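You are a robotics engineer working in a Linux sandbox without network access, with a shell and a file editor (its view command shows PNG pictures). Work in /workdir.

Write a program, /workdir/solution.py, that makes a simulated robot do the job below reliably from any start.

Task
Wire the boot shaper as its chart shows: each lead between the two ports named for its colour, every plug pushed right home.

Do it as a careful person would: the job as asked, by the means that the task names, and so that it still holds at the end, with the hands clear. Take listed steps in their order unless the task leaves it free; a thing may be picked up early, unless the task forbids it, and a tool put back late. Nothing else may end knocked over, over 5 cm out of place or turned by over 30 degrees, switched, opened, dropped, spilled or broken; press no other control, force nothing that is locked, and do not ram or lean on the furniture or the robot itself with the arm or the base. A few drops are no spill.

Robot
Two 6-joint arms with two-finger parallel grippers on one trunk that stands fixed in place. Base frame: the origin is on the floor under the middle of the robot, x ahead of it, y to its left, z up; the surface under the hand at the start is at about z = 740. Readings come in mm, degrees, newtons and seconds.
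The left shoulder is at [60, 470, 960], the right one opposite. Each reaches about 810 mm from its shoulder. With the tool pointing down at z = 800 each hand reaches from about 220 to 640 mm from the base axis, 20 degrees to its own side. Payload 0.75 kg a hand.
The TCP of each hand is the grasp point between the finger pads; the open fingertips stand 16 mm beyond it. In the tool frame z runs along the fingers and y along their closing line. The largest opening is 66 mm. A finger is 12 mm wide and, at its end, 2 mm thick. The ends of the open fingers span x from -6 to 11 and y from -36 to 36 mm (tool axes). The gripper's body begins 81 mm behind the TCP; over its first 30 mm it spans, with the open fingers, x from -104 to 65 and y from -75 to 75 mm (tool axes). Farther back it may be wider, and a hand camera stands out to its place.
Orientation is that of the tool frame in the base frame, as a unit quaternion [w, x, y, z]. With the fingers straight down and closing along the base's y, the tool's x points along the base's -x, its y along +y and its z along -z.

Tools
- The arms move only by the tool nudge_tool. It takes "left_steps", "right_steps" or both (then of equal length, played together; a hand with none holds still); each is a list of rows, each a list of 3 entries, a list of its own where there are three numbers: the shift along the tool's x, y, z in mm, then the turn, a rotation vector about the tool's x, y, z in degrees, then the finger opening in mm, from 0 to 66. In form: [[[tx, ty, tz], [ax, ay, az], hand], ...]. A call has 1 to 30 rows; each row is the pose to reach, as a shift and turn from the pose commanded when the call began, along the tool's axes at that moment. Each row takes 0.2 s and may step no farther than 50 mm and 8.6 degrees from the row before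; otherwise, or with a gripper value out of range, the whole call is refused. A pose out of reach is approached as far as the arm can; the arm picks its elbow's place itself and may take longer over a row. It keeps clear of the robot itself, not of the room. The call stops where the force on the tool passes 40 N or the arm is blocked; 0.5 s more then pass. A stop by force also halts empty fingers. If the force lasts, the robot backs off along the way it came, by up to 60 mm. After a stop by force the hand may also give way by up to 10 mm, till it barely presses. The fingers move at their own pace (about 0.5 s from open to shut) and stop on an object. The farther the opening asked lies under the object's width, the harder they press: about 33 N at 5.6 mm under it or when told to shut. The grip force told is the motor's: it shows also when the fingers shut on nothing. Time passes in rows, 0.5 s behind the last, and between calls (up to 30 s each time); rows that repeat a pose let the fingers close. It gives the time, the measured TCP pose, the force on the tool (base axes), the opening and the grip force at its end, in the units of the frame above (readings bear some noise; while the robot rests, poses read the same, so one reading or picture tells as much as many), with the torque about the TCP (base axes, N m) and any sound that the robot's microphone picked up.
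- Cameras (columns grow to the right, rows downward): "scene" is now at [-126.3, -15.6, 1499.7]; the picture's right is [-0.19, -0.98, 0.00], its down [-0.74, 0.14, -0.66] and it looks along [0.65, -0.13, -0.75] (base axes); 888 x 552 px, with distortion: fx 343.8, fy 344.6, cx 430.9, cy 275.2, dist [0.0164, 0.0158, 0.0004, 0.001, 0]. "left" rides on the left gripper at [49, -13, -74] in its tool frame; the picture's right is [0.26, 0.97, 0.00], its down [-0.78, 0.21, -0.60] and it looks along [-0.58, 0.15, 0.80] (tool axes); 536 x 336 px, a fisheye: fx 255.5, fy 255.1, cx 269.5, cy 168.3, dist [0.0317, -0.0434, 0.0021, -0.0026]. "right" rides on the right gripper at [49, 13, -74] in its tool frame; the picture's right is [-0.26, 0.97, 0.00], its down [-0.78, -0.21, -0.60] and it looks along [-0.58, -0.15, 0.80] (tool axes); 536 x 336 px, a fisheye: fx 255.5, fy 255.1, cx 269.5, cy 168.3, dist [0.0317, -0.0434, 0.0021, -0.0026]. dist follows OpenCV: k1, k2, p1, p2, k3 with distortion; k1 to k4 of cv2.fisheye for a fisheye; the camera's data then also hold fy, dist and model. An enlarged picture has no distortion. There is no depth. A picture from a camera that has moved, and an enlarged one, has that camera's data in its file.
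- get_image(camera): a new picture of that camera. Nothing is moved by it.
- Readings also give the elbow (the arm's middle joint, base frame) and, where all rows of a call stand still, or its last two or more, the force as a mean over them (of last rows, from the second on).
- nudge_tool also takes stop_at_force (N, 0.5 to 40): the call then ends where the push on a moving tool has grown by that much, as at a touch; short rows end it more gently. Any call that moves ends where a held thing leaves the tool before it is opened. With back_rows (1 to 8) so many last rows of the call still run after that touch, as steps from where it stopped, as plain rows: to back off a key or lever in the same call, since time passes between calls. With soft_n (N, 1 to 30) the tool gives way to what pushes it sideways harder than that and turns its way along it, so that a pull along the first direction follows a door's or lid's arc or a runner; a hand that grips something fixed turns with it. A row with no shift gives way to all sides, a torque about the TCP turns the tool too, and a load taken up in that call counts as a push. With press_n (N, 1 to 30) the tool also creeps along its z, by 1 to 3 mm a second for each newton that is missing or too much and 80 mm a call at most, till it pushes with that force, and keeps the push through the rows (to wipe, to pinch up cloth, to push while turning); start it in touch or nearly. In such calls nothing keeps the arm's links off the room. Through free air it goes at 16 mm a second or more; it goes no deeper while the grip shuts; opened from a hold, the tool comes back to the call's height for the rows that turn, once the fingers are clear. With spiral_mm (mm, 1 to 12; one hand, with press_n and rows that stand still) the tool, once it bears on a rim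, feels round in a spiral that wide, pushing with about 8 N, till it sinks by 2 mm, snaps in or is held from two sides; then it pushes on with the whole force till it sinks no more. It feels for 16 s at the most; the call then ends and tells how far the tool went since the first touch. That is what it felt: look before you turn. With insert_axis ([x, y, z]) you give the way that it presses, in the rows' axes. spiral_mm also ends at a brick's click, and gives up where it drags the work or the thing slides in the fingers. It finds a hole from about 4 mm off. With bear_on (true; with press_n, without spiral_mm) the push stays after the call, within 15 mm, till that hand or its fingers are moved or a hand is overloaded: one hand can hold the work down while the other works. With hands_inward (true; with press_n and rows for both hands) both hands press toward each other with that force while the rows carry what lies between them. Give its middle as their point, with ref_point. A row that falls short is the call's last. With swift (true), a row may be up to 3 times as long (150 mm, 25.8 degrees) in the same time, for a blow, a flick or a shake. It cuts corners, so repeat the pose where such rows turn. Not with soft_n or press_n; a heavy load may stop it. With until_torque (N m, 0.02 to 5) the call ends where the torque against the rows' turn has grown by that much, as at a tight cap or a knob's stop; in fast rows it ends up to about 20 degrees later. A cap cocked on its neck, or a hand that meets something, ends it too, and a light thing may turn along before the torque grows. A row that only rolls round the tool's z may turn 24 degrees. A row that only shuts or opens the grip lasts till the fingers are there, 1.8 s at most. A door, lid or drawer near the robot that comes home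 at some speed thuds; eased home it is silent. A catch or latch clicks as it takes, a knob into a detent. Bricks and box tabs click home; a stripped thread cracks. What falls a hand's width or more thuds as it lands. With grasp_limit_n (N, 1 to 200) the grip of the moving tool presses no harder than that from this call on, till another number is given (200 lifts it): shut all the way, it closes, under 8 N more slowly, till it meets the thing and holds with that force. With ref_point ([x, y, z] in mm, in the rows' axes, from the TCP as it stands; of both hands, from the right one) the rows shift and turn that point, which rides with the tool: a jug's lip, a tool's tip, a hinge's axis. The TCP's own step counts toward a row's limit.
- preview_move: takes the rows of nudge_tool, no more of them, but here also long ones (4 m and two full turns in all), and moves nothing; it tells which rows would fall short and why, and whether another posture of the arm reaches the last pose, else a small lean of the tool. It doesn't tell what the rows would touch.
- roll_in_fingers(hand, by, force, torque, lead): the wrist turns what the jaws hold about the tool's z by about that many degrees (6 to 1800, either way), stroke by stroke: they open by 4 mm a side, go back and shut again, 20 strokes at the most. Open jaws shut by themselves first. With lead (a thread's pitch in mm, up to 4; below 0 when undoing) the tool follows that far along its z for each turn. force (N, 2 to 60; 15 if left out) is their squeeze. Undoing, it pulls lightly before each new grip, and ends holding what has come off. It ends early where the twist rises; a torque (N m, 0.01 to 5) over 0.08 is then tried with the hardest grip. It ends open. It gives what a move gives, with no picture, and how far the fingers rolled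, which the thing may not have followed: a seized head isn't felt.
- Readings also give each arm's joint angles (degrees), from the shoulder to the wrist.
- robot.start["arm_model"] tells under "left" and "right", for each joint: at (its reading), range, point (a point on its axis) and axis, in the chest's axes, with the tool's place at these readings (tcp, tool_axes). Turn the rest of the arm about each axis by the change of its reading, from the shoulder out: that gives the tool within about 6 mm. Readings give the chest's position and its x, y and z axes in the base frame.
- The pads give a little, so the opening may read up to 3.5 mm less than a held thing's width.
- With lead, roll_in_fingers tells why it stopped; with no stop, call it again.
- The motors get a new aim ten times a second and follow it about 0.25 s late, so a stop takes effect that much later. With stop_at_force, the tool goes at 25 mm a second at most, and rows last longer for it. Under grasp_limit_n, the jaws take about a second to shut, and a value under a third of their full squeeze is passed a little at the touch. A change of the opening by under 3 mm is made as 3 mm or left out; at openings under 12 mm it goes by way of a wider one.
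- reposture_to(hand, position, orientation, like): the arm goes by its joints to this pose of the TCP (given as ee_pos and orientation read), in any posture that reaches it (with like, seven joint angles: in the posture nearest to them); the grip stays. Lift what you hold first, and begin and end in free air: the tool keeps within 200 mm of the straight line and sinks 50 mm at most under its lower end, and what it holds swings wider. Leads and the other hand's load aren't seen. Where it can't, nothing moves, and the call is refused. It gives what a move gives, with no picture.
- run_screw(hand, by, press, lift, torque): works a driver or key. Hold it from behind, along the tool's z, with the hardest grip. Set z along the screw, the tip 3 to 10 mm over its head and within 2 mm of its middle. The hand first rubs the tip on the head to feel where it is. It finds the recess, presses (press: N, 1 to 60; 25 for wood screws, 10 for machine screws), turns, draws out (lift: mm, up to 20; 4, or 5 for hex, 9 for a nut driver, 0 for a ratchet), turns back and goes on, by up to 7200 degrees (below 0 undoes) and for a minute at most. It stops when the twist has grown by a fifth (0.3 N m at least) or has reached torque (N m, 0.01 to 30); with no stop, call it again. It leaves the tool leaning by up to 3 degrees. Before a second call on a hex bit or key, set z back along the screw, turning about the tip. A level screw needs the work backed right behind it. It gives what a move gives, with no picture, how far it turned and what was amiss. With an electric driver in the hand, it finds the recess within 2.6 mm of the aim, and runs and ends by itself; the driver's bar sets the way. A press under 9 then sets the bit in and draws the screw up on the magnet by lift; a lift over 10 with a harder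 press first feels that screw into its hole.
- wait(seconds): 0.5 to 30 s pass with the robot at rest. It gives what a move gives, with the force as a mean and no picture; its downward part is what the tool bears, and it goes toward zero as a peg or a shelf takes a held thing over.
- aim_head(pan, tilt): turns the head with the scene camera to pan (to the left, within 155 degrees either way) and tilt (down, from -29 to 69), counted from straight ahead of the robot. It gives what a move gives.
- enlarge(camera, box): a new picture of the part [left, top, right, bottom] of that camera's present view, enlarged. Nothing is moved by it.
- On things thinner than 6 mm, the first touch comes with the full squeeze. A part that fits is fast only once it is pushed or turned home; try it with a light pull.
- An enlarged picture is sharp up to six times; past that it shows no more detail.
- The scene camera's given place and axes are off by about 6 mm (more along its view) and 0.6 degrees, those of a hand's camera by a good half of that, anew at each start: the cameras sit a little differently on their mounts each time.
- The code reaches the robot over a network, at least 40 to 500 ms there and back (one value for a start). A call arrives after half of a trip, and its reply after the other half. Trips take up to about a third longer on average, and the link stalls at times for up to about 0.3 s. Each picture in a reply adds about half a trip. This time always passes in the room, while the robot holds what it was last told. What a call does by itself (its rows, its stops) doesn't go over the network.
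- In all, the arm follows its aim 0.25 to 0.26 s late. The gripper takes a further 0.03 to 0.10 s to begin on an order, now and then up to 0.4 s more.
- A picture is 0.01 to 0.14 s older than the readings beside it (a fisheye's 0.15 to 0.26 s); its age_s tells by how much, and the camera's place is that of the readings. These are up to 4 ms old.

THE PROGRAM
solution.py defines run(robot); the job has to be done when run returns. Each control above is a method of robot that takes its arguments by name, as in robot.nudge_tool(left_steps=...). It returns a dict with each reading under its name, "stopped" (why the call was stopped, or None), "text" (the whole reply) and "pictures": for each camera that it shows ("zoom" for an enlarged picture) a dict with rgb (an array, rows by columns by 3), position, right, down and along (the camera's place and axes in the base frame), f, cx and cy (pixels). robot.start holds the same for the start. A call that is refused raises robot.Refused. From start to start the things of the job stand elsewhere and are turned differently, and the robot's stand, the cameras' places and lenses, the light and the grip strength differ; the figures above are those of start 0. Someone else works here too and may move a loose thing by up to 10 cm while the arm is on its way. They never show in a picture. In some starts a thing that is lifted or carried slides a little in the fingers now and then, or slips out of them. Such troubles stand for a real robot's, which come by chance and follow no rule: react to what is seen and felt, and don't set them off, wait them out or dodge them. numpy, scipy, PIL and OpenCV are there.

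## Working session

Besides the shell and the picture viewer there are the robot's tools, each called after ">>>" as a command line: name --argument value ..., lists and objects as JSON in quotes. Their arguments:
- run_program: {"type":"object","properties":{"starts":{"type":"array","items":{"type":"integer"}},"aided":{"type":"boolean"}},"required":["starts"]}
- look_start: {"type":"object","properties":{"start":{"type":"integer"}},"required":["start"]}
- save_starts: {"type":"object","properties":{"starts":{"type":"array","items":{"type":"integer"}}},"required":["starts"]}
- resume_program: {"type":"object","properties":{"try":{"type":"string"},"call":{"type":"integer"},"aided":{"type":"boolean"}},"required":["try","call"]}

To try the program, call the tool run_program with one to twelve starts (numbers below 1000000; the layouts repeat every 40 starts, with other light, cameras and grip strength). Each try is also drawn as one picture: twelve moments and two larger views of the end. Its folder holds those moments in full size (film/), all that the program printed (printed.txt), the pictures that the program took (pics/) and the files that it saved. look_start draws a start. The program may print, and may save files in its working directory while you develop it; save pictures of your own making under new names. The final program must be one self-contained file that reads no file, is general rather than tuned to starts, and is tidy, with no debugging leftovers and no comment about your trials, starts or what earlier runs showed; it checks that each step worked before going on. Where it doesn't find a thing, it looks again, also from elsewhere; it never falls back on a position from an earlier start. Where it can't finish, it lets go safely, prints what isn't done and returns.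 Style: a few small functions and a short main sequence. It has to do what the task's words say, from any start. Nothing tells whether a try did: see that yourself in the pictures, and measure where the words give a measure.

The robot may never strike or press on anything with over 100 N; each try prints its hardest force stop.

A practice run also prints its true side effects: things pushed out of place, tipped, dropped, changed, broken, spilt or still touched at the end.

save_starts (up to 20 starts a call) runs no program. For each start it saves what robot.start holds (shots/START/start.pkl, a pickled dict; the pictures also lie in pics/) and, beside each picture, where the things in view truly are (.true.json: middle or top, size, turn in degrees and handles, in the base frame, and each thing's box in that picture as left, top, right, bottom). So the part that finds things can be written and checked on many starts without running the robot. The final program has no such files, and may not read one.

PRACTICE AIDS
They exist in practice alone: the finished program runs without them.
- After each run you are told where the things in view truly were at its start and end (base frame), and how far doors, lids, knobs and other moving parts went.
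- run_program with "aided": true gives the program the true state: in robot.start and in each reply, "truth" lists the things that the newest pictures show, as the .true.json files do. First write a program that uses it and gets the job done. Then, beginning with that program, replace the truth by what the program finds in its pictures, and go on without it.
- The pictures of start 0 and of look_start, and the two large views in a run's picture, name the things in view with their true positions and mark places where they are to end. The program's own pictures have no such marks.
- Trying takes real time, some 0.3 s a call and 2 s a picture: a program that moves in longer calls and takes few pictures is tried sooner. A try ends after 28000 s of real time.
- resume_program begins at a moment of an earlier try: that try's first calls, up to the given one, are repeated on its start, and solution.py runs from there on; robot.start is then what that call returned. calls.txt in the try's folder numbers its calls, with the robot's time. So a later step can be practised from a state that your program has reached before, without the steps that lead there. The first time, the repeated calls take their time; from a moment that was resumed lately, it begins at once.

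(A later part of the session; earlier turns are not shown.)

```bash
cd /workdir && cat src/10* src/20*
```

```text
"""Wires the boot shaper: five leads, ten plugs, each pushed home in the port that the chart names.

Lengths are in mm. The rig's frame has its origin on the bench under the controller's START port.
A plug's frame has its origin in the middle of its body, x along the pin and z out of its upper face.
"""
from collections import namedtuple
from functools import cache, cached_property
from itertools import pairwise, product

import cv2
import numpy as np
from scipy import ndimage
from scipy.spatial.transform import Rotation

BENCH = 740.0
DECK = 43.0
UP = np.array([0.0, 0.0, 1.0])
HANDS = ("left", "right")

PORTS = {"LEFT FORM HEAT": (-3, 293), "LEFT FORM PROBE": (-3, 237), "HEAT L": (0, 113), "PROBE L": (0, 56.5),
         "START": (0, 0), "PROBE R": (0, -56.5), "HEAT R": (0, -113), "RIGHT FORM PROBE": (-3, -237),
         "RIGHT FORM HEAT": (-3, -293), "START SWITCH OUT": (-190, 0)}
CHART = {"red": ("LEFT FORM HEAT", "HEAT L"), "blue": ("RIGHT FORM HEAT", "HEAT R"),
         "yellow": ("RIGHT FORM PROBE", "PROBE R"), "green": ("LEFT FORM PROBE", "PROBE L"),
         "black": ("START SWITCH OUT", "START")}
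WIDTH = {"red": 15.0, "blue": 15.0, "green": 12.0, "yellow": 12.0, "black": 12.0}
PIN = {"red": 30.0, "blue": 30.0, "green": 14.0, "yellow": 14.0, "black": 14.0}
HALF_BODY = 14.0
DISC_RADIUS = 12.5

# The rig's solid parts as (x from, x to, y from, y to, height): controller, its display, the chart, the switch and
# its button; then on either side a form's base, its boot, the end of the bench where other things are kept, and
# the tabs by which the boxes are screwed down.
SOLIDS = [(-37, 85, -145, 145, 41), (60, 90, -145, 145, 90), (165, 300, -215, 215, 330), (-280, -169, -30, 30, 41),
          (-266, -224, -21, 21, 68)]
SOLIDS += [(x0, x1, *sorted((side * y0, side * y1)), top) for side in (-1, 1)
           for x0, x1, y0, y1, top in ((-41, 149, 204, 325, 41), (62, 155, 205, 420, 245), (-400, 300, 540, 900, 130),
                                       (10, 37, 145, 172, 6), (42, 67, 186, 355, 6), (-243, -218, 30, 54, 6))]
BUTTON = (-245, 0, 62)
PLATFORM_EDGE, PLATFORM_TOP = 190.0, 845.0


# ---------------------------------------------------------------- geometry

def unit(v):
    return np.asarray(v, float) / np.linalg.norm(v)


def turn(vector):
    """Rotation matrix of a rotation vector in degrees."""
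    return Rotation.from_rotvec(np.asarray(vector, float), degrees=True).as_matrix()


def turn_vector(R):
    return Rotation.from_matrix(R).as_rotvec(degrees=True)


def angle(a, b):
    return np.degrees(np.arccos(np.clip(unit(a) @ unit(b), -1, 1)))


def heading(degrees):
    return np.array([np.cos(np.radians(degrees)), np.sin(np.radians(degrees)), 0.0])


def axes(x, z):
    """The frame with this x axis whose z axis comes nearest to z."""
    x = unit(x)
    y = unit(np.cross(z, x))
    return np.column_stack([x, y, np.cross(x, y)])


class Pose:
    def __init__(self, p=(0, 0, 0), R=np.eye(3)):
        self.p, self.R = np.array(p, float), np.array(R, float)

    def __call__(self, points):
        return self.p + np.asarray(points, float) @ self.R.T

    def __matmul__(self, other):
        return Pose(self(other.p), self.R @ other.R)

    @property
    def inv(self):
        return Pose(-self.p @ self.R, self.R.T)

    def shifted(self, by):
        return Pose(self.p + by, self.R)


def level(pose):
    """The pose of a plug laid flat."""
    return Pose(pose.p, axes(pose.R[:, 0] * [1, 1, 0], UP))


def clearance(points, boxes):
    """How far each point stays outside all boxes, which are given as pairs of corners."""
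    points = np.asarray(points)[..., None, :]
    return np.maximum(boxes[:, 0] - points, points - boxes[:, 1]).max(-1).min(-1)


# ---------------------------------------------------------------- pictures and outline fitting

class View:
    """A picture with its camera."""

    def __init__(self, picture, shift=0.0):
        u, _, v = np.linalg.svd(np.column_stack([picture["right"], picture["down"], picture["along"]]))
        self.pose = Pose(picture["position"], u @ v).shifted(shift)
        self.rgb = np.asarray(picture["rgb"], np.float32)
        self.f = np.array([picture["f"], picture.get("fy", picture["f"])])
        self.centre = np.array([picture["cx"], picture["cy"]])
        self.dist = np.asarray(picture.get("dist", np.zeros(5)), float)
        self.fisheye = picture.get("model") == "fisheye"

    def project(self, points):
        c = self.pose.inv(points)
        k = self.dist
        if self.fisheye:
            r = np.hypot(c[..., 0], c[..., 1]) + 1e-9
            a = np.minimum(np.arctan2(r, c[..., 2]), 1.5)
            xy = c[..., :2] * (a * np.polyval(np.r_[k[3::-1], 1], a * a) / r)[..., None]
        else:
            xy = c[..., :2] / np.maximum(c[..., 2:], 1e-3)
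            x, y = xy[..., 0], xy[..., 1]
            r2 = x * x + y * y
            tangential = np.stack([2 * k[2] * x * y + k[3] * (r2 + 2 * x * x), k[2] * (r2 + 2 * y * y) + 2 * k[3] * x * y], -1)
            xy = xy * np.polyval([k[4], k[1], k[0], 1], r2)[..., None] + tangential
        return xy * self.f + self.centre

    def shows(self, uv, margin=1):
        size = np.array(self.rgb.shape[1::-1])
        return np.all((uv >= margin) & (uv <= size - 1 - margin), -1)

    def sample(self, uv):
        uv = np.clip(uv, -10, 5000).astype(np.float32)
        return cv2.remap(self.rgb, uv[..., 0], uv[..., 1], cv2.INTER_CUBIC, borderMode=cv2.BORDER_REPLICATE).clip(0, 255)


def tint(rgb, colour):
    """How much of this colour the pixels have, in grey levels."""
    r, g, b = np.moveaxis(rgb, -1, 0)
    return {"red": r - np.maximum(g, b) - np.maximum(g - b, 0), "green": g - np.maximum(r, b),
            "blue": b - np.maximum(r, g), "yellow": np.minimum(r, g) - b, "black": -(r + g + b) / 3}[colour]


def lathe(*profile):
    a = np.linspace(0, 2 * np.pi, 32, endpoint=False)
    return np.array([(x, r * np.cos(t), r * np.sin(t)) for x, r in profile for t in a])


def plug_shape(colour):
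    """Convex parts of a plug, each with the colour that tells it from its ground (None for metal)."""
    corner, half, tip = 2.5, WIDTH[colour] / 2, HALF_BODY + PIN[colour]
    ball = np.array([unit(v) for v in product((0, 0.3, 0.6, 1), repeat=3) if max(v) == 1]) * corner
    body = np.vstack([(ball + np.array([HALF_BODY, half, half]) - corner) * s for s in product((-1, 1), repeat=3)])
    radius, blunt = (3.15, 1.7) if PIN[colour] > 20 else (1.7, 0.7)
    return [(body, colour), (lathe((HALF_BODY, radius), (tip - 2, radius), (tip, blunt)), None),
            (lathe((-HALF_BODY, 4.0), (-HALF_BODY - 10, 2.6)), "black")]


def finger_shape(gap, length=30.0):
    """The last stretch of both fingers in the tool's frame."""
    wedge = [(3.2 + s * (5.1 + flare * d), gap / 2 + y + swell * d, 16 - d) for s in (-1, 1) for d in (0, length)
             for y, flare, swell in ((0.0, 0.31, 0.07), (3.3, 0.18, 0.5))]
    return [(np.array(wedge) * [1, s, 1], "black") for s in (-1, 1)]


DISC = [(lathe((0, DISC_RADIUS), (0, DISC_RADIUS))[:32] @ turn([0, 90, 0]).T, "black")]


def hull(view, points):
    uv = view.project(points).astype(np.float32)
    order = cv2.convexHull(uv, clockwise=False, returnPoints=False).ravel()
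    return order, uv[order]


def outline(view, shape, pose, hiding=()):
    """Points on the shape's visible outline (shape's frame), their normals in the picture and their parts."""
    hulls = [hull(view, pose(part)) for part, _ in shape]
    covers = [uv for _, uv in hulls] + [hull(view, part)[1] for part in hiding]
    rows = []
    for k, (order, uv) in enumerate(hulls):
        corners = shape[k][0][np.r_[order, order[0]]]
        sides = np.roll(uv, -1, 0) - uv
        length = np.linalg.norm(sides, axis=1) + 1e-9
        ends = np.r_[0, np.cumsum(length)]
        for s in np.linspace(0, ends[-1], 110, endpoint=False):
            i = np.searchsorted(ends, s, side="right") - 1
            t = (s - ends[i]) / length[i]
            at = uv[i] + t * sides[i]
            if all(cv2.pointPolygonTest(c, (float(at[0]), float(at[1])), True) < -1.5 for j, c in enumerate(covers) if j != k):
                rows.append(np.r_[corners[i] + t * (corners[i + 1] - corners[i]), sides[i, ::-1] * [1, -1] / length[i], k])
    rows = np.array(rows).reshape(-1, 6)
    rows = rows[view.shows(view.project(pose(rows[:, :3])), 3)]
    return rows[:, :3], rows[:, 3:5], rows[:, 5].astype(int)


def edge_profiles(view, uv, normals, colours, offsets):
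    """Edge strength, 0 to 1, along each normal. The soft edges of shadows count for little."""
    along = normals[:, ::-1] * [1, -1]
    line = uv[:, None] + offsets[:, None] * normals[:, None]
    rgb = sum(view.sample(line + s * along[:, None]) for s in (-1.5, 0, 1.5)) / 3
    level = ndimage.gaussian_filter1d(rgb.max(2), 4, axis=1) + 25
    slope = np.zeros(line.shape[:2])
    for colour in set(colours):
        rows = np.array([c == colour for c in colours])
        fall = -ndimage.gaussian_filter1d(tint(rgb[rows], colour or "black"), 1.6, axis=1, order=1)
        slope[rows] = np.maximum(fall, -{None: 1, "black": 0.6}.get(colour, 0) * fall)
    sharp = (slope - ndimage.grey_opening(slope, (1, 11))) / level
    return sharp / (ndimage.maximum_filter1d(sharp, 9, axis=1) + 0.015)


def moved(pose, step):
    return pose @ Pose(step[:3], turn(step[3:]))


def fit(view, shape, guess, spread, hiding=(), keep=None):
    """Moves the shape, within about spread (shifts and turns in its frame), onto the picture's edges.

    Returns its pose and, for each part, the share of its outline that lies on an edge.
    """
    spread = np.asarray(spread, float)
    state, shares = np.zeros(6), np.zeros(len(shape))
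    random = np.random.default_rng(0)
    for starts, reach, blurs in ((150, 70, (8, 5, 3, 2, 1.2)), (20, 16, (3, 2, 1.2)), (1, 8, (1.2, 0.8))):
        pose = moved(guess, state * spread)
        points, normals, parts = outline(view, shape, pose, hiding)
        if keep is not None:
            kept = keep(points)
            points, normals, parts = points[kept], normals[kept], parts[kept]
        if len(points) < 12:
            return guess, np.zeros(len(shape))
        uv = view.project(pose(points))
        J = np.column_stack([((view.project(moved(guess, (state + 0.01 * e) * spread)(points)) - uv) * normals).sum(1) * 100
                             for e in np.eye(6)])
        offsets = np.arange(-reach, reach + 0.1, 0.5)
        strength = edge_profiles(view, uv, normals, [shape[k][1] for k in parts], offsets)
        index = np.arange(len(points))
        steps = random.normal(size=(starts, 6)) * random.random((starts, 1)) * (1.3 if reach > 20 else 0.2)
        steps[0] = 0

        def cell(steps):
            return np.clip(np.round((steps @ J.T + reach) * 2).astype(int), 0, len(offsets) - 1)

        for blur in blurs:
            mass = ndimage.gaussian_filter1d(strength ** 3, 2 * blur, axis=1, mode="constant") + 1e-6
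            aim = ndimage.gaussian_filter1d(strength ** 3 * offsets, 2 * blur, axis=1, mode="constant") / mass
            for _ in range(5):
                at = cell(steps)
                weight = mass[index, at] / blur
                normal = np.einsum("sk,ki,kj->sij", weight, J, J, optimize=True) + np.eye(6)
                steps = np.linalg.solve(normal, ((weight * aim[index, at]) @ J - state)[..., None])[..., 0]
        found = ndimage.maximum_filter1d(strength, 3, axis=1)[index, cell(steps)]
        best = np.argmax((found ** 2).sum(1) - 1.5 * ((state + steps) ** 2).sum(1))
        state = state + steps[best]
        shares = np.array([(found[best][parts == k] > 0.5).sum() / max((parts == k).sum(), 1) for k in range(len(shape))])
    return moved(guess, state * spread), shares
```

```bash
cd /workdir && cat src/30* src/40*
```

```text
# ---------------------------------------------------------------- finding the rig, the plugs and the cables

WEIGHTS = np.array([2, 1, 1])


def match_rig(view, guess, spread, ports, samples=20000):
    """Searches round guess for the rig's pose that lays these ports on dark discs.

    Returns the pose and each disc's contrast. The search turns the rig about the first port.
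    """
    grey = np.log(ndimage.gaussian_filter(view.rgb.mean(2), 0.7) + 8)
    middles = np.array([(*PORTS[name], DECK) for name in ports])
    rings = np.array([radius * heading(a) for radius in (8, 17) for a in range(0, 360, 60)])
    points = (middles[:, None] - middles[0] + rings).reshape(-1, 3)
    pivot, random = guess @ Pose(middles[0]), np.random.default_rng(0)
    states = random.normal(size=(samples, 6))
    for stir in (0.15, 0.08, 0.04, 0.02, 0.0):
        steps = states * spread
        uv = view.project(pivot(steps[:, None, :3] + points @ turn(steps[:, 3:]).transpose(0, 2, 1)))
        seen = ndimage.map_coordinates(grey, [uv[..., 1], uv[..., 0]], order=1, mode="nearest")
        inner, outer = np.moveaxis(np.sort(seen.reshape(len(states), -1, 2, 6)), 2, 0)
        contrast = (outer[..., 1:4].mean(-1) - inner[..., 3:].mean(-1)) * (outer[..., 1] > inner[..., 4])
        contrast *= view.shows(uv).reshape(len(states), -1, 12).all(-1)
        best = np.argsort(0.02 * (states ** 2).sum(1) - np.tanh(2 * contrast).sum(1))[:100]
        found = moved(pivot, steps[best[0]]) @ Pose(-middles[0]), contrast[best[0]]
        states = np.vstack([states[best], np.repeat(states[best], 30, 0) + stir * random.normal(size=(3000, 6))])
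    return found


def strength(rgb, colour):
    """How plainly each pixel has this colour, whatever the light."""
    top = rgb.max(-1) + 20
    return -0.6 * np.log(top) - np.ptp(rgb, axis=-1) / top if colour == "black" else tint(rgb, colour) / top


def plane(low, high, z):
    """A level grid of points, a millimetre apart, with x down its rows."""
    x, y = np.meshgrid(np.arange(low[0], high[0]), np.arange(low[1], high[1]), indexing="ij")
    return np.dstack([x, y, np.full(x.shape, z)])


def top_view(view, grid):
    return ndimage.gaussian_filter(view.sample(view.project(grid)), (1, 1, 0))


def spot_plugs(view, colour, grid):
    """Scores and poses of what looks like a plug of this colour lying in the grid's plane, the likeliest first."""
    rgb = top_view(view, grid)
    paint, dark = strength(rgb, colour), strength(rgb, "black")
    paint = np.maximum(paint - np.median(paint), 0)
    if colour == "black":
        paint = np.clip(3 * paint - 0.25, 0, 0.7)
    core = cv2.erode(paint, cv2.getStructuringElement(cv2.MORPH_ELLIPSE, (8, 8)))
    core = ndimage.gaussian_filter(core - ndimage.grey_opening(core, 27), 2.5)
    peaks = np.argwhere((core == ndimage.maximum_filter(core, 15)) & (core > 0.06))
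    shifts = np.array(list(product(range(-6, 7, 2), repeat=2)))
    turns = np.array([turn(UP * a)[:2, :2].T for a in range(0, 360, 6)])
    flank, spots = WIDTH[colour] / 2 + 7, []

    def probe(image, xs, ys):
        at = (peak + shifts)[:, None, None] + np.array(list(product(xs, ys)), float) @ turns
        return ndimage.map_coordinates(image, np.moveaxis(at, -1, 0), order=1, mode="nearest")

    for peak in peaks:
        body = probe(paint, (-10, -4, 4, 10), (-3.5, 0, 3.5))
        sides = [np.median(probe(paint, (-12, 0, 12), (s * flank,)), -1) for s in (-1, 1)]
        ground = (sides[0] + sides[1] + probe(paint, (21,), (-5, 5)).mean(-1)) / 3
        relief = probe(dark, (-18, -21), (0,)).mean(-1) - probe(dark, (18, 21), (-2, 2)).mean(-1)
        cable = probe(paint, (-29,), (-4, -2, 0, 2, 4)).max(-1) - probe(paint, (31,), (-4, -2, 0, 2, 4)).max(-1)
        score = ((body.mean(-1) + body.min(-1)) / 2 - ground) * (1 + np.clip(relief, -0.3, 0.3) + cable)
        i, j = np.unravel_index(score.argmax(), score.shape)
        spots.append((score[i, j], Pose(grid[0, 0] + (*(peak + shifts[i]), 0), turn(UP * 6 * j))))
    spots.sort(key=lambda spot: -spot[0])
    return [(score, pose) for k, (score, pose) in enumerate(spots)
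            if score > 0.15 and all(np.linalg.norm(pose.p - other.p) > (30 if score < 0.6 * better else 16) for better, other in spots[:k])]


def seek(view, shape, guesses, hiding, radius):
    """Slides the shape's outline at each guess over the picture; returns the poses that match, the best first."""
    rgb = cv2.pyrDown(view.rgb)
    clear = np.ones(rgb.shape[:2], np.float32)
    for part in hiding:
        cv2.fillConvexPoly(clear, (hull(view, part)[1] / 2).astype(np.int32), 0)
    fields = []
    for _, colour in shape:
        paint = strength(rgb, colour or "black")
        paint = paint - ndimage.gaussian_filter(paint, 3)
        fall = -ndimage.gaussian_filter(paint, 1, (0, 1)) - 1j * ndimage.gaussian_filter(paint, 1, (1, 0))
        fall *= cv2.erode(clear, np.ones((5, 5))) / (np.abs(fall) + 0.02)
        fields.append(np.pad(fall if colour else fall ** 2, radius))
    found = []
    for guess in guesses:
        points, normals, parts = outline(view, shape, guess)
        score = np.zeros((2 * radius + 1, 2 * radius + 1))
        for (u, v), normal, k in zip((view.project(guess(points)) / 2).astype(int), normals @ (1, -1j), parts):
            window = fields[k][v:v + 2 * radius + 1, u:u + 2 * radius + 1]
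            score += (window * normal).real if shape[k][1] else 0.7 * (window * normal ** 2).real
        shift = 2 * (np.array(np.unravel_index(score.argmax(), score.shape))[::-1] - radius)
        depth = view.pose.inv(guess.p)[2]
        found.append((score.max(), guess.shifted(view.pose.R[:, :2] @ (shift * depth / view.f))))
    return [pose for _, pose in sorted(found, key=lambda match: -match[0])]


def likeness(view, colour, pose, hiding=()):
    """How well the body and the strain relief stand out from their ground, and how plainly the cable leaves at the back."""
    points, normals, parts = outline(view, plug_shape(colour), pose, hiding)
    step = 1.2 * view.f[0] / np.linalg.norm(pose.p - view.pose.p)
    if (parts == 0).sum() < 20:
        return np.zeros(3)
    rgb = view.sample(view.project(pose(points))[:, None] + step * np.array([[-1], [1]]) * normals[:, None])
    body, relief = (np.tanh(np.maximum(-np.diff(strength(rgb, name))[parts == k], 0) / 0.12).sum() / max((parts == k).sum(), 1)
                    for k, name in ((0, colour), (2, "black")))
    probes = np.array([(19, 0, 1), (21, 0, 1), (23, 0, 1), *((32, y, 0) for y in range(-4, 5, 2))])
    ends = view.sample(view.project(pose([probes * (-1, 1, 1), probes])))
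    back, front = strength(ends[:, :3], "black").mean(1) + strength(ends[:, 3:], colour).max(1)
    return np.array([body, relief, np.tanh((back - front) / 0.5)])


def sight(view, colour, guesses, hiding=(), spread=None):
    """The pose and likeness of the plug that the picture shows round about one of the guesses.

    With a spread it is looked for farther afield, and its pose is fitted.
    """
    shape = plug_shape(colour)
    starts = seek(view, shape, guesses, hiding, 45 if spread else 14)
    fits = [fit(view, shape, start, spread, hiding) for start in starts[:4]] if spread else [(start, 0) for start in starts]
    rated = [(pose, likeness(view, colour, pose, hiding), shares) for pose, shares in fits]
    return max(rated, key=lambda found: (found[1] + found[2]) @ WEIGHTS)[:2]


def swung(pose):
    """The pose of a plug on the bench, turned a little either way."""
    return [Pose(pose.p, about(2, yaw) @ pose.R) for yaw in range(-18, 19, 6)]


def cable_maps(rgb, bare):
    """For each colour, a top view in which the stretches of its cable are numbered. Black counts on the bare bench only."""
    paints = np.array([strength(rgb, colour) for colour in CHART])
    paints = np.maximum(paints - np.median(paints, (1, 2), keepdims=True), 0)
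    maps = {}
    for colour, paint in zip(CHART, paints):
        ridge = paint - ndimage.grey_opening(paint, 11)
        cable = (ridge > 0.11) & (paint == paints.max(0)) & (paint > 0.55 * ndimage.maximum_filter(paints.max(0), 7))
        stretches = ndimage.label(cable & bare if colour == "black" else cable, np.ones((3, 3)))[0]
        maps[colour] = np.where(np.bincount(stretches.ravel())[stretches] > (350 if colour == "black" else 60), stretches, 0)
    return maps


def lies_over(upper, lower):
    """Whether one cable runs through a break in the other."""
    broken = ndimage.maximum_filter(lower, 19) > ndimage.minimum_filter(np.where(lower, lower, lower.max()), 19)
    return (broken & (upper > 0)).sum() > 25


def cable_poses(points):
    """Poses along the fairly straight parts of a cable, which is given as points."""
    poses = []
    for point in points[::7]:
        near = points[np.linalg.norm(points - point, axis=1) < 12]
        if len(near) > 40 and all(np.linalg.norm(point - pose.p) > 10 for pose in poses):
            variances, ways = np.linalg.eigh(np.cov(near.T))
            if variances[2] > 9 * variances[1]:
                poses.append(Pose(near.mean(0), axes(ways[:, 2], UP)))
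    return poses


# ---------------------------------------------------------------- the arms

SHOULDERS = {"left": np.array([60.0, 470.0, 960.0]), "right": np.array([60.0, -470.0, 960.0])}
UPPER_ARM, FOREARM, HAND_LENGTH = np.array([59.55, 0.0, 300.0]), 300.0, 199.8
JOINT_RANGES = np.array([(-170, 170), (-95, 66), (25, 160), (-168, 168), (14, 118), (-168, 168)])
JOINT_PLAY = np.array([0.14, 1.1, 0.35, 0.12, 0.2, 0.12])
JOINT_STIFFNESS = np.array([3.0, 3.3, 6.5, 1.3, 2.2, 1.0])  # N m to a degree


def about(axis, degrees):
    c, s, R = np.cos(np.radians(degrees)), np.sin(np.radians(degrees)), np.eye(3)
    i, j = (axis + 1) % 3, (axis + 2) % 3
    R[i, i], R[i, j], R[j, i], R[j, j] = c, -s, s, c
    return R


def forward(hand, q):
    upper = about(2, q[0]) @ about(1, q[1])
    fore = upper @ about(1, q[2] - 90)
    R = fore @ about(0, q[3]) @ about(1, q[4]) @ about(0, q[5]) @ about(1, 90)
    return Pose(SHOULDERS[hand] + upper @ UPPER_ARM + FOREARM * fore[:, 0] + HAND_LENGTH * R[:, 2], R)


def inverse(hand, pose):
    """Joint angles for a tool pose, elbow up and wrist bent one way; None out of reach."""
    x, y, z = pose.p - HAND_LENGTH * pose.R[:, 2] - SHOULDERS[hand]
    out, upper = np.hypot(x, y), np.linalg.norm(UPPER_ARM)
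    span = np.hypot(out, z)
    cosine = (upper ** 2 + span ** 2 - FOREARM ** 2) / (2 * upper * span)
    if abs(cosine) > 1:
        return None
    lean = np.arctan2(out, z) - np.arccos(cosine)
    waist, shoulder, fore = np.degrees([np.arctan2(y, x), lean - np.arctan2(UPPER_ARM[0], UPPER_ARM[2]),
                                        np.arctan2(out - upper * np.sin(lean), z - upper * np.cos(lean))])
    M = (about(2, waist) @ about(1, fore - 90)).T @ pose.R @ about(1, -90)
    wrist = np.degrees([np.arctan2(M[1, 0], -M[2, 0]), np.arccos(np.clip(M[0, 0], -1, 1)), np.arctan2(M[0, 1], M[0, 2])])
    return np.r_[waist, shoulder, fore - shoulder, wrist]


def between(a, b, t):
    return Pose(a.p + t * (b.p - a.p), a.R @ turn(t * turn_vector(a.R.T @ b.R)))


def rows_between(hand, a, b, step):
    """Joint angles from a to b, so close that the tool goes at most step mm and 8 degrees each time."""
    for count in range(1, 400):
        rows = np.linspace(a, b, count + 1)
        poses = (forward(hand, q) for q in rows)
        if all(np.linalg.norm(n.p - m.p) < step and np.trace(m.R.T @ n.R) > 2.981 for m, n in pairwise(poses)):
            break
    return list(rows[1:])


def levers(hand, q):
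    """How far the TCP goes for a degree of each joint."""
    return np.array([forward(hand, q + 0.01 * e).p - forward(hand, q).p for e in np.eye(6)]) * 100


def reach(hand, q, point):
    """These joint angles with the wrist's kept and the others changed to bring the TCP to the point."""
    for _ in range(4):
        J = levers(hand, q)[:3]
        q = q + np.r_[np.linalg.solve(J @ J.T + 0.3 * np.eye(3), J @ (point - forward(hand, q).p)), 0, 0, 0]
        q = np.clip(q, *JOINT_RANGES.T)
    return q


def route_over(hand, a, b, height):
    """Joint angles that lift the TCP to this height, take it straight across as the wrist turns, and lower it."""
    start, end = forward(hand, a).p, forward(hand, b).p
    knots = np.array([(*start, 0), (*start[:2], max(start[2], height), 0), (*end[:2], max(end[2], height), 1), (*end, 1)])
    scale = np.r_[np.full(3, 1 / 25), np.abs(b - a).max() / 6]
    rows = [row for m, n in pairwise(knots) for row in np.linspace(m, n, int(np.linalg.norm((n - m) * scale) + 1.99))[1:]]
    return [reach(hand, a + row[3] * (b - a), row[:3]) for row in rows[:-1]] + [b]


class Trouble(Exception):
    """A step did not work."""


class Arm:
    """One arm. Its joints sag and trail their commands, so each move leads them by what was last seen of that."""

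    def __init__(self, robot, hand):
        self.robot, self.hand, self.snapped = robot, hand, False
        self.read(robot.start)
        self.aim, self.opening = self.joints, 66.0
        self.sag, self.camera_error = np.zeros(6), np.zeros(3)

    def read(self, reply):
        w, x, y, z = reply[self.hand + "_orientation"]
        self.pose = Pose(reply[self.hand + "_ee_pos"], Rotation.from_quat([x, y, z, w]).as_matrix())
        self.joints = inverse(self.hand, self.pose)
        self.gap = reply[self.hand + "_finger_gap"]
        self.snapped |= "snap" in reply["text"]
        self.reply = reply

    def solve(self, pose):
        joints = inverse(self.hand, pose)
        if joints is None:
            raise Trouble(f"out of the {self.hand} arm's reach")
        return joints

    def command(self, aims, step=40.0, **options):
        """Plays joint commands in rows of at most step mm. False if a call was stopped."""
        rows = [row for a, b in zip([self.aim, *aims], aims) for row in rows_between(self.hand, a, b, step)]
        rows += rows[-1:] * 2
        for first in range(0, len(rows), 30):
            origin = forward(self.hand, self.aim).inv
            poses = [origin @ forward(self.hand, q) for q in rows[first:first + 30]]
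            steps = [[pose.p.tolist(), turn_vector(pose.R).tolist(), float(self.opening)] for pose in poses]
            self.read(self.robot.nudge_tool(**{self.hand + "_steps": steps}, **options))
            if self.reply["stopped"]:
                self.aim = self.joints
                return False
            self.aim = rows[first:first + 30][-1]
        return True

    def follow(self, route, step=40.0, free=True):
        """Moves through these joint angles. In free air it must get there; otherwise it may end at a touch."""
        aims, play = [], np.clip(self.aim - self.joints - self.sag, -1.5 * JOINT_PLAY - 0.1, 1.5 * JOINT_PLAY + 0.1)
        for last, q in pairwise([self.joints, *route]):
            moving = np.abs(q - last) > 0.06
            play = np.where(moving, np.sign(q - last) * JOINT_PLAY, play)
            aims.append(q + self.sag + play)
        through = self.command(aims, step)
        if free:
            if not through or np.linalg.norm(self.pose.p - forward(self.hand, route[-1]).p) > 35:
                raise Trouble(f"the {self.hand} arm was held up: {self.reply['stopped']}")
            self.sag = np.clip(self.sag + 0.7 * moving * (route[-1] - self.joints), -2.5, 2.5)

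    def glide(self, goal, step=20.0, free=True):
        """Moves the tool straight to goal."""
        count = int(max(np.linalg.norm(goal.p - self.pose.p) / step, np.linalg.norm(turn_vector(self.pose.R.T @ goal.R)) / 5)) + 1
        self.follow([self.solve(between(self.pose, goal, t)) for t in np.linspace(0, 1, count + 1)[1:]], free=free)

    def touch_down(self, pose, rise=UP):
        """Lowers the tool along this line to the pose and on, step by step, until the bench holds it up; then eases off."""
        self.glide(pose.shifted(rise), step=5, free=False)
        for _ in range(7):
            last, aim = self.pose, self.aim
            if not self.command([aim + self.solve(last.shifted(-5 * rise)) - self.joints]):
                break
            if last.p[2] - self.pose.p[2] < 2.3 or self.reply[self.hand + "_contact_force"][2] > 20:
                self.command([aim])
                break

    def relax(self):
        """Stops bearing on what the tool touches."""
        self.command([self.joints + self.sag])

    def push(self, pose, force):
        """Bears for a second on what is at this pose, leading each joint by what it yields to its share of the force."""
        rest = self.solve(pose)
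        torques = np.degrees(levers(self.hand, rest) @ force) / 1000
        lead = torques / JOINT_STIFFNESS + JOINT_PLAY * np.tanh(3 * torques)
        self.command([rest + self.sag + lead] * 5 + [rest + self.sag], step=15.0)

    def settle(self, pose):
        """Commands the pose outright, which is close by, so that the command is known again."""
        like = self.reply[self.hand + "_joint angles"]
        orientation = np.roll(Rotation.from_matrix(pose.R).as_quat(), 1).tolist()
        self.read(self.robot.reposture_to(hand=self.hand, position=pose.p.tolist(), orientation=orientation, like=like))
        self.aim = self.solve(pose)

    def grip(self, opening, squeeze=200):
        self.opening = opening
        if not self.command([self.aim], grasp_limit_n=squeeze):
            self.command([self.aim])

    def look(self, box=(150, 0, 390, 260)):
        """This part of the hand camera's view, enlarged; without a box, all of it."""
        reply = self.robot.enlarge(camera=self.hand, box=list(box)) if box else self.robot.get_image(camera=self.hand)
        self.snapped |= "snap" in reply["text"]
        return View(reply["pictures"]["zoom" if box else self.hand], -self.pose.R @ self.camera_error)

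    def fingers(self):
        return [self.pose(part) for part, _ in finger_shape(self.gap, 50.0)]

    def calibrate(self):
        """Finds how the camera sits, from where it shows the open fingertips."""
        view, shape = self.look((70, 0, 470, 250)), finger_shape(self.gap)
        tries = [fit(view, shape, self.pose @ Pose(shift), (3, 3, 3, 0.3, 0.3, 0.3), keep=lambda points: points[:, 2] > -12)
                 for shift in (np.zeros(3), *4 * np.eye(3), *-4 * np.eye(3))]
        self.camera_error = self.pose.inv(max(tries, key=lambda found: found[1].sum())[0].p)
```

```bash
cd /workdir && cat src/50* src/60*
```

```text
# ---------------------------------------------------------------- what is known of the bench

AHEAD = Pose((540, 50, BENCH))


def hand_points(opening):
    """Points all over the hand, in the tool's frame, and the extra room that each should have."""
    fingers = [(3 + sx * (5 + 0.35 * d), sy * (opening / 2 + y), 16 - d) for d in (0, 10, 22, 36, 50, 70)
               for y in (0, 3 + min(0.45 * d, 20)) for sx in (-1, 1) for sy in (-1, 1)]
    rail, mount = ((-24, 24), (-76, 76), (-100, -74)), ((-112, -20), (-23, 23), (-135, -92))
    camera, wrist = ((42, 66), (-26, 26), (-96, -70)), ((-32, 32), (-32, 32), (-210, -100))
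    body = [point for block in (rail, mount, camera, wrist)
            for point in product(*(np.linspace(a, b, (b - a) // 33 + 2) for a, b in block))]
    return np.array(fingers + body), np.r_[np.zeros(len(fingers)), np.full(len(body), 5.0)]


def parking(hand):
    return Pose((300, np.sign(SHOULDERS[hand][1]) * 440, 1040), axes((-1, 0, 0), -UP))


def ray_gap(view, a, b):
    """How far point b lies from the line of sight to point a."""
    return np.linalg.norm(np.cross(unit(a - view.pose.p), b - view.pose.p))


def at_height(view, points, z):
    """Where the lines of sight to these points have this height."""
    return points + (view.pose.p - points) * (z - points[..., 2:]) / (view.pose.p[2] - points[..., 2:])


class Cell:
    """The arms, the rig, the ports whose plugs are home, and the plugs and cables last seen lying about."""

    def __init__(self, robot):
        self.robot = robot
        self.arms = {hand: Arm(robot, hand) for hand in HANDS}
        self.rig, self.wide, self.view = AHEAD, None, None
        self.shift, self.shifts = np.zeros(3), []
        self.home, self.loose, self.cables = set(), {}, {}
        self.tries, self.misses, self.taken = dict.fromkeys(CHART, 0), [], []

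    def port(self, name):
        return self.rig @ Pose((*PORTS[name], DECK))

    def open_ports(self, colour):
        return [name for name in CHART[colour] if name not in self.home]

    def anchor(self, colour):
        """Where the lead is already fast, or None."""
        return next((self.port(name).p for name in CHART[colour] if name in self.home), None)

    def room(self, points):
        """How far each point stays off the rig, the plugs in it and the robot's platform."""
        posts = [(x - 8, x + 8, y - 8, y + 8, DECK + 55) for name, (x, y) in PORTS.items() if name in self.home]
        boxes = np.array([((x0, y0, -99), (x1, y1, top)) for x0, x1, y0, y1, top in SOLIDS + posts])
        platform = np.maximum(points[..., 0] - PLATFORM_EDGE, points[..., 2] - PLATFORM_TOP)
        return np.minimum(clearance(self.rig.inv(points), boxes), platform)

    def bench(self, z):
        """A grid over the part of the bench where the leads can be."""
        x, y = self.rig.p[:2].round()
        return plane((max(PLATFORM_EDGE - 30, x - 330), y - 540), (x + 110, y + 540), z)

    def travel(self, arm, goal, load=None):
        """Takes the tool to goal over the obstacles; with a load, whose far end is this point, as low as it can."""
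        points = np.vstack([hand_points(arm.opening)[0], np.zeros(3) if load is None else load])

        def cost(height):
            rooms = np.array([self.room(forward(arm.hand, q)(points)).min() for q in routes[height]])
            return 3 * (np.maximum(25 - rooms, 0) ** 2).sum() + height

        heights = range(920 if load is None else 840, 1030, 25)
        routes = {height: route_over(arm.hand, arm.joints, arm.solve(goal), height) for height in heights}
        arm.follow(routes[min(routes, key=cost)], step=45.0)

    def park(self, arm):
        pose = parking(arm.hand)
        if np.linalg.norm(arm.pose.p - pose.p) > 30:
            sag = arm.sag
            self.travel(arm, pose)
            arm.settle(pose)
            arm.sag = sag

    def clear(self):
        for arm in self.arms.values():
            self.park(arm)

    def prepare(self):
        self.clear()
        for arm in self.arms.values():
            arm.calibrate()
        self.find_rig()

    def enlarge(self, low, high):
        """The head camera's view between these corners."""
        box = np.r_[np.maximum(low, 0), np.minimum(high, self.wide.rgb.shape[1::-1])].astype(int).tolist()
        return View(self.robot.enlarge(camera="scene", box=box)["pictures"]["zoom"], self.shift)

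    def find_rig(self):
        for pan, tilt in ((0, 55), (-12, 48), (12, 48)):
            self.robot.aim_head(pan=pan, tilt=tilt)
            self.wide = View(self.robot.get_image(camera="scene")["pictures"]["scene"])
            names = sorted(PORTS, key=lambda name: name != "START")
            self.rig, contrasts = match_rig(self.wide, AHEAD, (60, 100, 0, 0, 0, 3), names)
            if (contrasts > 0.2).sum() >= 7:
                return
        raise Trouble("the boot shaper was not found")

    def survey(self):
        """Looks over the bench from the head, whose view is shifted to agree with what the hands have seen so far."""
        self.clear()
        if self.shifts:
            change = np.median(self.shifts, 0) * (1, 1, 0) - self.shift
            self.shift, self.rig, self.wide.pose = self.shift + change, self.rig.shifted(change), self.wide.pose.shifted(change)
        corners = self.wide.project([(x, self.rig.p[1] + y, BENCH) for x in (PLATFORM_EDGE, self.rig.p[0] + 110) for y in (-560, 560)])
        first, self.view = self.view is None, self.enlarge(corners.min(0), corners.max(0))
        if first:
            self.rig = match_rig(self.view, self.rig, (4, 4, 0, 0, 0, 1), list(PORTS))[0]
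        self.loose = {colour: self.candidates(self.view, colour)[:len(self.open_ports(colour))] for colour in CHART}
        self.cables = self.trace(self.view, self.bench(BENCH + 2))

    def trace(self, view, grid, hiding=()):
        """The maps of the cables over this grid."""
        coarse = grid[::4, ::4]
        bare = np.minimum(self.room(coarse), self.room(at_height(view, coarse, BENCH + 35))) > 10
        for part in hiding:
            corners = hull(view, part)[1]
            bare &= [[cv2.pointPolygonTest(corners, uv, True) < -20 for uv in row] for row in view.project(coarse).tolist()]
        return cable_maps(top_view(view, grid), bare.repeat(4, 0).repeat(4, 1)[:grid.shape[0], :grid.shape[1]])

    def missed(self, colour, pose, within):
        """How often a hand has failed to see a plug here that points this way, give or take so many degrees."""
        return sum(name == colour and np.linalg.norm(pose.p - other.p) < 15 and angle(pose.R[:, 0], other.R[:, 0]) <= within
                   for name, other in self.misses)

    def candidates(self, view, colour):
        """What looks like a loose plug of this colour in a picture of the bench, the likeliest first."""
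        if not self.open_ports(colour):
            return []
        fixed = [(self.port(name)((0, 0, z)), 18) for name in self.home for z in (5, 20, 35)]
        fixed += [(self.port(name).p, 16) for name in PORTS if colour == "black"] + [(self.rig(BUTTON), 26)]
        found = []
        for score, pose in spot_plugs(view, colour, self.bench(BENCH + WIDTH[colour] / 2)):
            on_deck = Pose(at_height(view, pose.p, pose.p[2] + DECK), pose.R)
            if self.room(on_deck.p - 12 * UP) < -2 and on_deck.p[0] > PLATFORM_EDGE:
                pose = on_deck
            if self.room(pose.p) > -4 and all(ray_gap(view, pose.p, point) > radius for point, radius in fixed):
                found.append((score * 0.7 ** self.missed(colour, pose, 180), pose))
        return [pose for score, pose in sorted(found, key=lambda spot: -spot[0]) if score > 0.25]

    def examine(self, view, colour, guess):
        """The score and pose of a plug at guess. One whose mate is in a port may be standing on its pin's tip."""
        found = []
        for yaw, pitch in product((0, 180), (0,) if self.anchor(colour) is None else (0, 40)):
            z = guess.p[2] + pitch * (PIN[colour] + 10) / 72
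            way = Pose(at_height(view, guess.p, z), guess.R @ about(2, yaw) @ about(1, pitch))
            pose, rating = sight(view, colour, swung(way))
            pose = Pose((*at_height(view, pose.p, z)[:2], guess.p[2]), level(pose).R)
            found.append((rating @ WEIGHTS * (rating[0] > 0.72) - 0.4 * self.missed(colour, pose, 45), pose))
        return max(found, key=lambda sighting: sighting[0])

    def confirm(self, colour, view=None):
        """Keeps those candidates that prove to be plugs, in the given picture or else in close-ups from the head."""
        plugs = []
        for guess in self.candidates(view or self.view, colour)[:5]:
            middle = self.wide.project(guess.p)
            score, pose = self.examine(view or self.enlarge(middle - (74, 46), middle + (74, 46)), colour, guess)
            if score > 2.7 and all(np.linalg.norm(pose.p - plug.p) > 12 for plug in plugs):
                plugs.append(pose)
            if len(plugs) == len(self.open_ports(colour)):
                break
        self.loose[colour] = plugs

    def search(self, colour):
        """Looks with the hands' cameras where the platform and the switch hide the bench from the head."""
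        side = np.sign(sum(PORTS[name][1] for name in CHART[colour]) or 1)
        for y in side * np.array([400, 200, -200, -400]):
            arm = self.arms["left" if y > 0 else "right"]
            self.travel(arm, Pose((300, y, 930), axes((0, np.sign(y), 0), -UP)))
            self.confirm(colour, arm.look((90, 0, 450, 230)))
            if abs(y) < 300:
                self.park(arm)
            if self.loose[colour]:
                break


# ---------------------------------------------------------------- planning

SPAN = 320.0  # a carried plug drags its mate along from this far
SLACK = 255.0  # how far from its port the other end of a lead can be carried
TETHER = 195.0  # and how near it is drawn when it is let go
BACK = 90.0
TILTS = (72, 55, 90)
BODY, NECK, CABLE, NOSE = 3, 23, 45, -24  # how far behind a plug's middle the fingers take it
PIVOT, LIMIT = 30.0, 700.0  # costs
PAD = np.array([3.0, 0.0, 9.5])


def cheapest(options):
    return min(options, key=lambda option: option[0], default=(np.inf, None))


class Grasp:
    """A way to take a lying plug: the angle from its pin to the fingers, the hand's yaw about it, its roll, and where."""

    def __init__(self, colour, tilt=55, yaw=0, roll=0, rear=BODY):
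        self.colour, self.tilt, self.rear, self.turned = colour, tilt, rear, 180 * (abs(yaw) > 90)
        self.pivotable = rear == BODY and not self.turned
        self.insertable = self.pivotable and tilt == 55 and abs(roll) < 20
        self.kind = tilt, self.turned, self.pivotable, self.insertable
        width, skew = {BODY: WIDTH[colour], NOSE: 4.0}.get(rear, 7.0), np.radians(abs(abs(yaw) - self.turned))
        self.opening = width / np.cos(skew) + 12 * np.tan(skew) + (11 if rear == NOSE else 14)
        R = about(2, yaw) @ about(0, roll) @ about(1, tilt - 90) @ about(0, 180)
        tips = np.array(list(product((-2, 8), (-width / 2 - 3, width / 2 + 3), (16,)))) @ R.T
        self.tool = Pose((*((-rear, 0, 0) - R @ PAD)[:2], 2.5 - WIDTH[colour] / 2 - tips[:, 2].min()), R)
        self.points, self.margins = hand_points(self.opening)
        self.cost = 50 * skew + 1.5 * abs(roll) + 1.5 * abs(rear - BODY)

    @cached_property
    def squared(self):
        """The grasp once the fingers have squared the plug."""
        return Grasp(self.colour, self.tilt, self.turned, 0, self.rear)


@cache
def all_grasps(colour):
    ways = product(TILTS, (0, -15, 15, -30, 30, 180, -165, 165, -150, 150), (0, -15, 15, -30, 30), (BODY, NECK, CABLE, NOSE))
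    return sorted((Grasp(colour, *way) for way in ways), key=lambda grasp: grasp.cost)


def strain(hand, tool, back=BACK):
    """The cost of the postures at this tool pose and on the way in along the fingers; infinite out of range."""
    postures = [inverse(hand, tool @ Pose((0, 0, -d))) for d in (0, back)]
    if any(q is None for q in postures) or np.abs(postures[0] - postures[1]).max() > 70:
        return np.inf
    spare = min(np.min([q - JOINT_RANGES[:, 0], JOINT_RANGES[:, 1] - q]) for q in postures)
    return np.inf if spare < 2 else 2 * max(14 - spare, 0)


def grasp_cost(cell, hand, target, grasp):
    """How awkward this grasp is on a plug, or a piece of cable, that lies so; infinite where it cannot be done."""
    tool = target @ grasp.tool
    cost = strain(hand, tool)
    if cost == np.inf:
        return cost
    points = tool(grasp.points)
    way = np.array([points, points - 40 * tool.R[:, 2]])
    rooms = cell.room(way) - grasp.margins
    if rooms.min() < -1 or (points[:, 2] - 2 * grasp.margins).min() < BENCH - 9:
        return np.inf
    others = [other((x, 0, 0)) for colour, plugs in cell.loose.items() for other in plugs for x in range(-20, 11 + int(PIN[colour]), 10)
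              if np.linalg.norm(other.p - target.p) > 8]
    crowding = max(14 - np.linalg.norm(points[:, None] - others, axis=2).min(), 0) if others else 0
    repeats = sum(np.linalg.norm(tool.p - taken.p) < 15 and np.trace(tool.R.T @ taken.R) > 2.9 for taken in cell.taken)
    return cost + grasp.cost + 4 * max(12 - rooms.min(), 0) + 25 * max(2 - rooms.min(), 0) + 6 * crowding + 120 * repeats


def adjusted(cell, hand, target, grasp, seen):
    """The best grasp of this kind, for which the hand need not turn much, on a target that proves to point as seen."""
    planned, target = target @ grasp.tool, Pose(target.p, seen.R)
    if angle(planned.R[:, 1], (target @ grasp.tool).R[:, 1]) < 6:
        return grasp
    cost, grasp = cheapest((grasp_cost(cell, hand, target, other) + np.linalg.norm(turn_vector(planned.R.T @ target.R @ other.tool.R)) / 2, other)
                           for other in all_grasps(grasp.colour) if other.kind == grasp.kind)
    if cost == np.inf:
        raise Trouble("there is no room for the hand")
    return grasp


def upright(disc, azimuth, gap=0.0):
    """A plug's pose over a port, its upper face toward a hand that points this way; at gap 0 it is home."""
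    return Pose(disc((0, 0, HALF_BODY + gap)), axes(-disc.R[:, 2], -heading(azimuth)))


def stance(cell, hand, port, held):
    """The cost and azimuth of the best way for this hand to put a plug, held so, into the port."""
    (points, margins), best = hand_points(28.0), (np.inf, None)
    for azimuth in range(-130, 131, 5):
        tool = upright(cell.port(port), azimuth) @ held.inv
        cost = strain(hand, tool, 110.0)
        if cost < np.inf:
            clear = (cell.room(tool(points)) - margins)[points[:, 2] < -10].min()
            cost += 3 * max(70 - inverse(hand, tool)[2], 0) + 3 * max(10 - clear, 0) + abs(azimuth) / 5
            best = cheapest([best, (cost if clear > -3 else np.inf, azimuth)])
    return best


def distance(a, b):
    """On the level."""
    return np.hypot(*(a - b)[:2])


def trailing(cell, plug, point, slack=SPAN):
    """Where a loose plug comes to lie when its mate is taken to the point, and the cost of that."""
    way = (plug.p - point) * (1, 1, 0)
    drag = np.linalg.norm(way) - slack
    if drag <= 0:
        return plug, 0.2 * max(-0.3 * slack - drag, 0)
    end = Pose(plug.p - drag * unit(way), axes(way, UP))
    return end, 0.15 * drag + 70 * (cell.room(np.linspace(plug.p, end.p, 8)[1:]).min() < 10)


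Move = namedtuple("Move", "hand target grasp spot port by_cable", defaults=[False])


class Plan:
    """Weighs what to do next with a lead.

    In a move, a hand takes a plug or the cable and goes to a spot on the bench, to a port, or by the one to the other.
    """

    def __init__(self, cell, colour):
        self.cell, self.colour, self.ports, self.anchor = cell, colour, cell.open_ports(colour), cell.anchor(colour)
        self.pressing, self.slanted, self.steep = (Grasp(colour, tilt) for tilt in (45, 55, 90))
        self.stances = {}
        for port in self.ports:
            costs = {hand: stance(cell, hand, port, self.slanted.tool.inv)[0] for hand in HANDS}
            self.stances |= {(hand, port): cost - min(costs.values()) for hand, cost in costs.items() if cost < np.inf}

    def takes(self, target):
        """The cost, hand and grasp of the cheapest workable grasp of each kind."""
        kinds = {}
        for grasp, hand in product(all_grasps(self.colour), HANDS):
            kind = hand, grasp.kind
            best = kinds.get(kind, (np.inf,))
            if grasp.cost < best[0]:
                kinds[kind] = cheapest([best, (grasp_cost(self.cell, hand, target, grasp), hand, grasp)])
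        return [take for take in kinds.values() if take[0] < np.inf]

    def onward(self, hand, mate):
        """The cost and name of the best port for a plug in this hand, with what that does to the mate."""
        ways = []
        for port in self.ports:
            cost, point = self.stances.get((hand, port), np.inf), self.cell.port(port).p
            if mate and cost < np.inf:
                end, drag = trailing(self.cell, mate, point, TETHER)
                cost += drag + 2.5 * max(55 - self.cell.room(end.p), 0) + 2 * max(170 - distance(mate.p, point), 0)
            ways.append((cost, port))
        return cheapest(ways)

    def within(self, point, length):
        return self.anchor is None or distance(point, self.anchor) < length

    def free_points(self, room):
        """Points of the bench that have this much room and that the lead can reach."""
        grid = self.cell.bench(BENCH + WIDTH[self.colour] / 2)[:-170:22, ::30].reshape(-1, 3)
        grid = grid[(self.cell.room(grid) > room) & (grid[:, 0] > max(PLATFORM_EDGE + 80, self.cell.rig.p[0] - 280))]
        return [point for point in grid if self.within(point, SLACK)]

    def places(self, plug, mate):
        """The cost of bringing the plug to each free point, its pose there in line with its cable, and the mate's."""
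        others = [other.p for plugs in self.cell.loose.values() for other in plugs if other is not plug]
        cables = self.cell.bench(BENCH)[sum(self.cell.cables[colour] for colour in CHART if colour != self.colour) > 0][::10]
        for point in self.free_points(45):
            end, cost = trailing(self.cell, mate or plug @ Pose((-240, 0, 0)), point)
            tail = end.p if self.anchor is None else self.anchor
            cost = cost if self.anchor is None else 0.3 * max(180 - distance(point, tail), 0)
            cost += 0.08 * distance(point, plug.p) + 0.5 * max(80 - self.cell.room(point), 0)
            cost += sum(1.5 * max(70 - distance(point, other), 0) for other in others)
            cost += 1.5 * (40 - np.linalg.norm(cables - point, axis=1).min(initial=40))
            yield cost, Pose(point, axes((point - tail) * (1, 1, 0), UP)), mate and end

    def pivot(self, hand, places):
        """The cost, spot and port of the best way for this hand to swivel its plug on the bench and go on to a port."""
        best = (LIMIT, None, None)
        for cost, place, mate in places:
            onward, port = self.onward(hand, mate) if cost < best[0] else (np.inf, None)
            for yaw in range(-105, 106, 15):
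                taut = 0 if self.anchor is None else max(distance(place.p, self.anchor) + 0.6 * abs(yaw) - SLACK + 20, 0)
                total = PIVOT + cost + onward + 0.3 * abs(yaw) + taut
                if total < best[0]:
                    laid = place @ Pose(R=about(2, yaw))
                    best = cheapest([best, (total + grasp_cost(self.cell, hand, laid, self.pressing), laid @ self.pressing.tool, port)])
        return best

    def prospect(self, plug, mate):
        """The cost of going on with a plug that is to lie so, which its cable may swing either way."""
        costs = np.full(3, 260 + 0.3 * min(abs(plug.p[1] - self.cell.port(port).p[1]) for port in self.ports))
        for hand in {hand for hand, _ in self.stances}:
            takes = [min(grasp_cost(self.cell, hand, plug @ Pose(R=about(2, yaw)), grasp) + extra
                         for grasp, extra in ((self.slanted, 0), (self.steep, PIVOT + 20))) for yaw in (-30, 0, 30)]
            costs = np.minimum(costs, self.onward(hand, mate)[0] + np.array(takes))
        return costs.mean()

    def insertion(self, plug, mate, takes, places):
        """The best move that ends with this plug in a port."""
        best = (LIMIT, None)
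        for hand in {hand for hand, _ in self.stances}:
            onward, port = self.onward(hand, mate)
            for kind, (cost, spot, port) in (("insertable", (onward, None, port)), ("pivotable", self.pivot(hand, places))):
                best = cheapest([best] + [(cost + take, Move(hand, plug, grasp, spot, port))
                                          for take, by, grasp in takes if by == hand and getattr(grasp, kind)])
        return best

    def relocation(self, plug, takes, places, limit):
        """The best move, under this cost, that lays the plug where the lead is easier to go on with."""
        best = (limit, None)
        for cost, place, mate in places:
            if cost + min(take[0] for take in takes) < best[0] and distance(place.p, plug.p) > 50 and self.within(place.p, TETHER + 10):
                cost += min(self.prospect(place, mate), self.prospect(mate, place) if mate else np.inf)
                for (take, hand, grasp), yaw in product(takes, (0, -25, 25, -50, 50)):
                    total, laid = cost + take + 0.5 * abs(yaw), place @ Pose(R=about(2, yaw))
                    if total < best[0]:
                        total += grasp_cost(self.cell, hand, laid, grasp.squared) - grasp.squared.cost
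                        best = cheapest([best, (total, Move(hand, plug, grasp, laid @ grasp.squared.tool, None))])
        return best

    def plug_move(self):
        """The best move of one of the loose plugs, or None."""
        plugs, best, toll = self.cell.loose[self.colour], (LIMIT, None), 70 + 15 * self.cell.tries[self.colour]
        for plug in plugs:
            mate, takes = next((other for other in plugs if other is not plug), None), self.takes(plug)
            if takes:
                places = sorted(self.places(plug, mate), key=lambda place: place[0])
                best = cheapest([best, self.insertion(plug, mate, takes, places)])
                cost, move = self.relocation(plug, takes, places, best[0] - toll if best[1] else LIMIT)
                best = (cost + toll, move) if move else best
        return best[1]

    def tug(self):
        """A move that takes the cable near an end that is hidden or hemmed in, and draws that end into the open; or None."""
        cell, plugs, best = self.cell, self.cell.loose[self.colour], (np.inf, None)
        points = cell.bench(BENCH + WIDTH[self.colour] / 2)[cell.cables[self.colour] > 0]
        if not len(points):
            return None
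        if len(plugs) == len(self.ports):
            end = plugs[cell.tries[self.colour] % len(plugs)].p
        else:
            known = [plug.p for plug in plugs] + ([] if self.anchor is None else [self.anchor])
            end = points[(cell.room(points) - sum(np.linalg.norm(points - point, axis=1) for point in known)).argmin()]
        shifts = sorted((point - end for point in self.free_points(70) if distance(point, end) > 70), key=np.linalg.norm)[:12]
        for piece in sorted(cable_poses(points), key=lambda piece: distance(piece.p, end)):
            far = (0.6 if self.anchor is None else 3) * abs(distance(piece.p, end) - 50)
            for (take, hand, grasp), shift in product(self.takes(piece) if far < best[0] else (), shifts):
                laid, cost = piece.shifted(shift * (1, 1, 0)), far + take + 0.3 * np.linalg.norm(shift) + (90 - grasp.tilt)
                if cost < best[0] and grasp.rear == BODY and (self.within(laid.p, 190) or not self.within(piece.p, distance(laid.p, self.anchor))):
                    best = cheapest([best, (cost + grasp_cost(cell, hand, laid, grasp), Move(hand, piece, grasp, laid @ grasp.tool, None, True))])
        return best[1]
```

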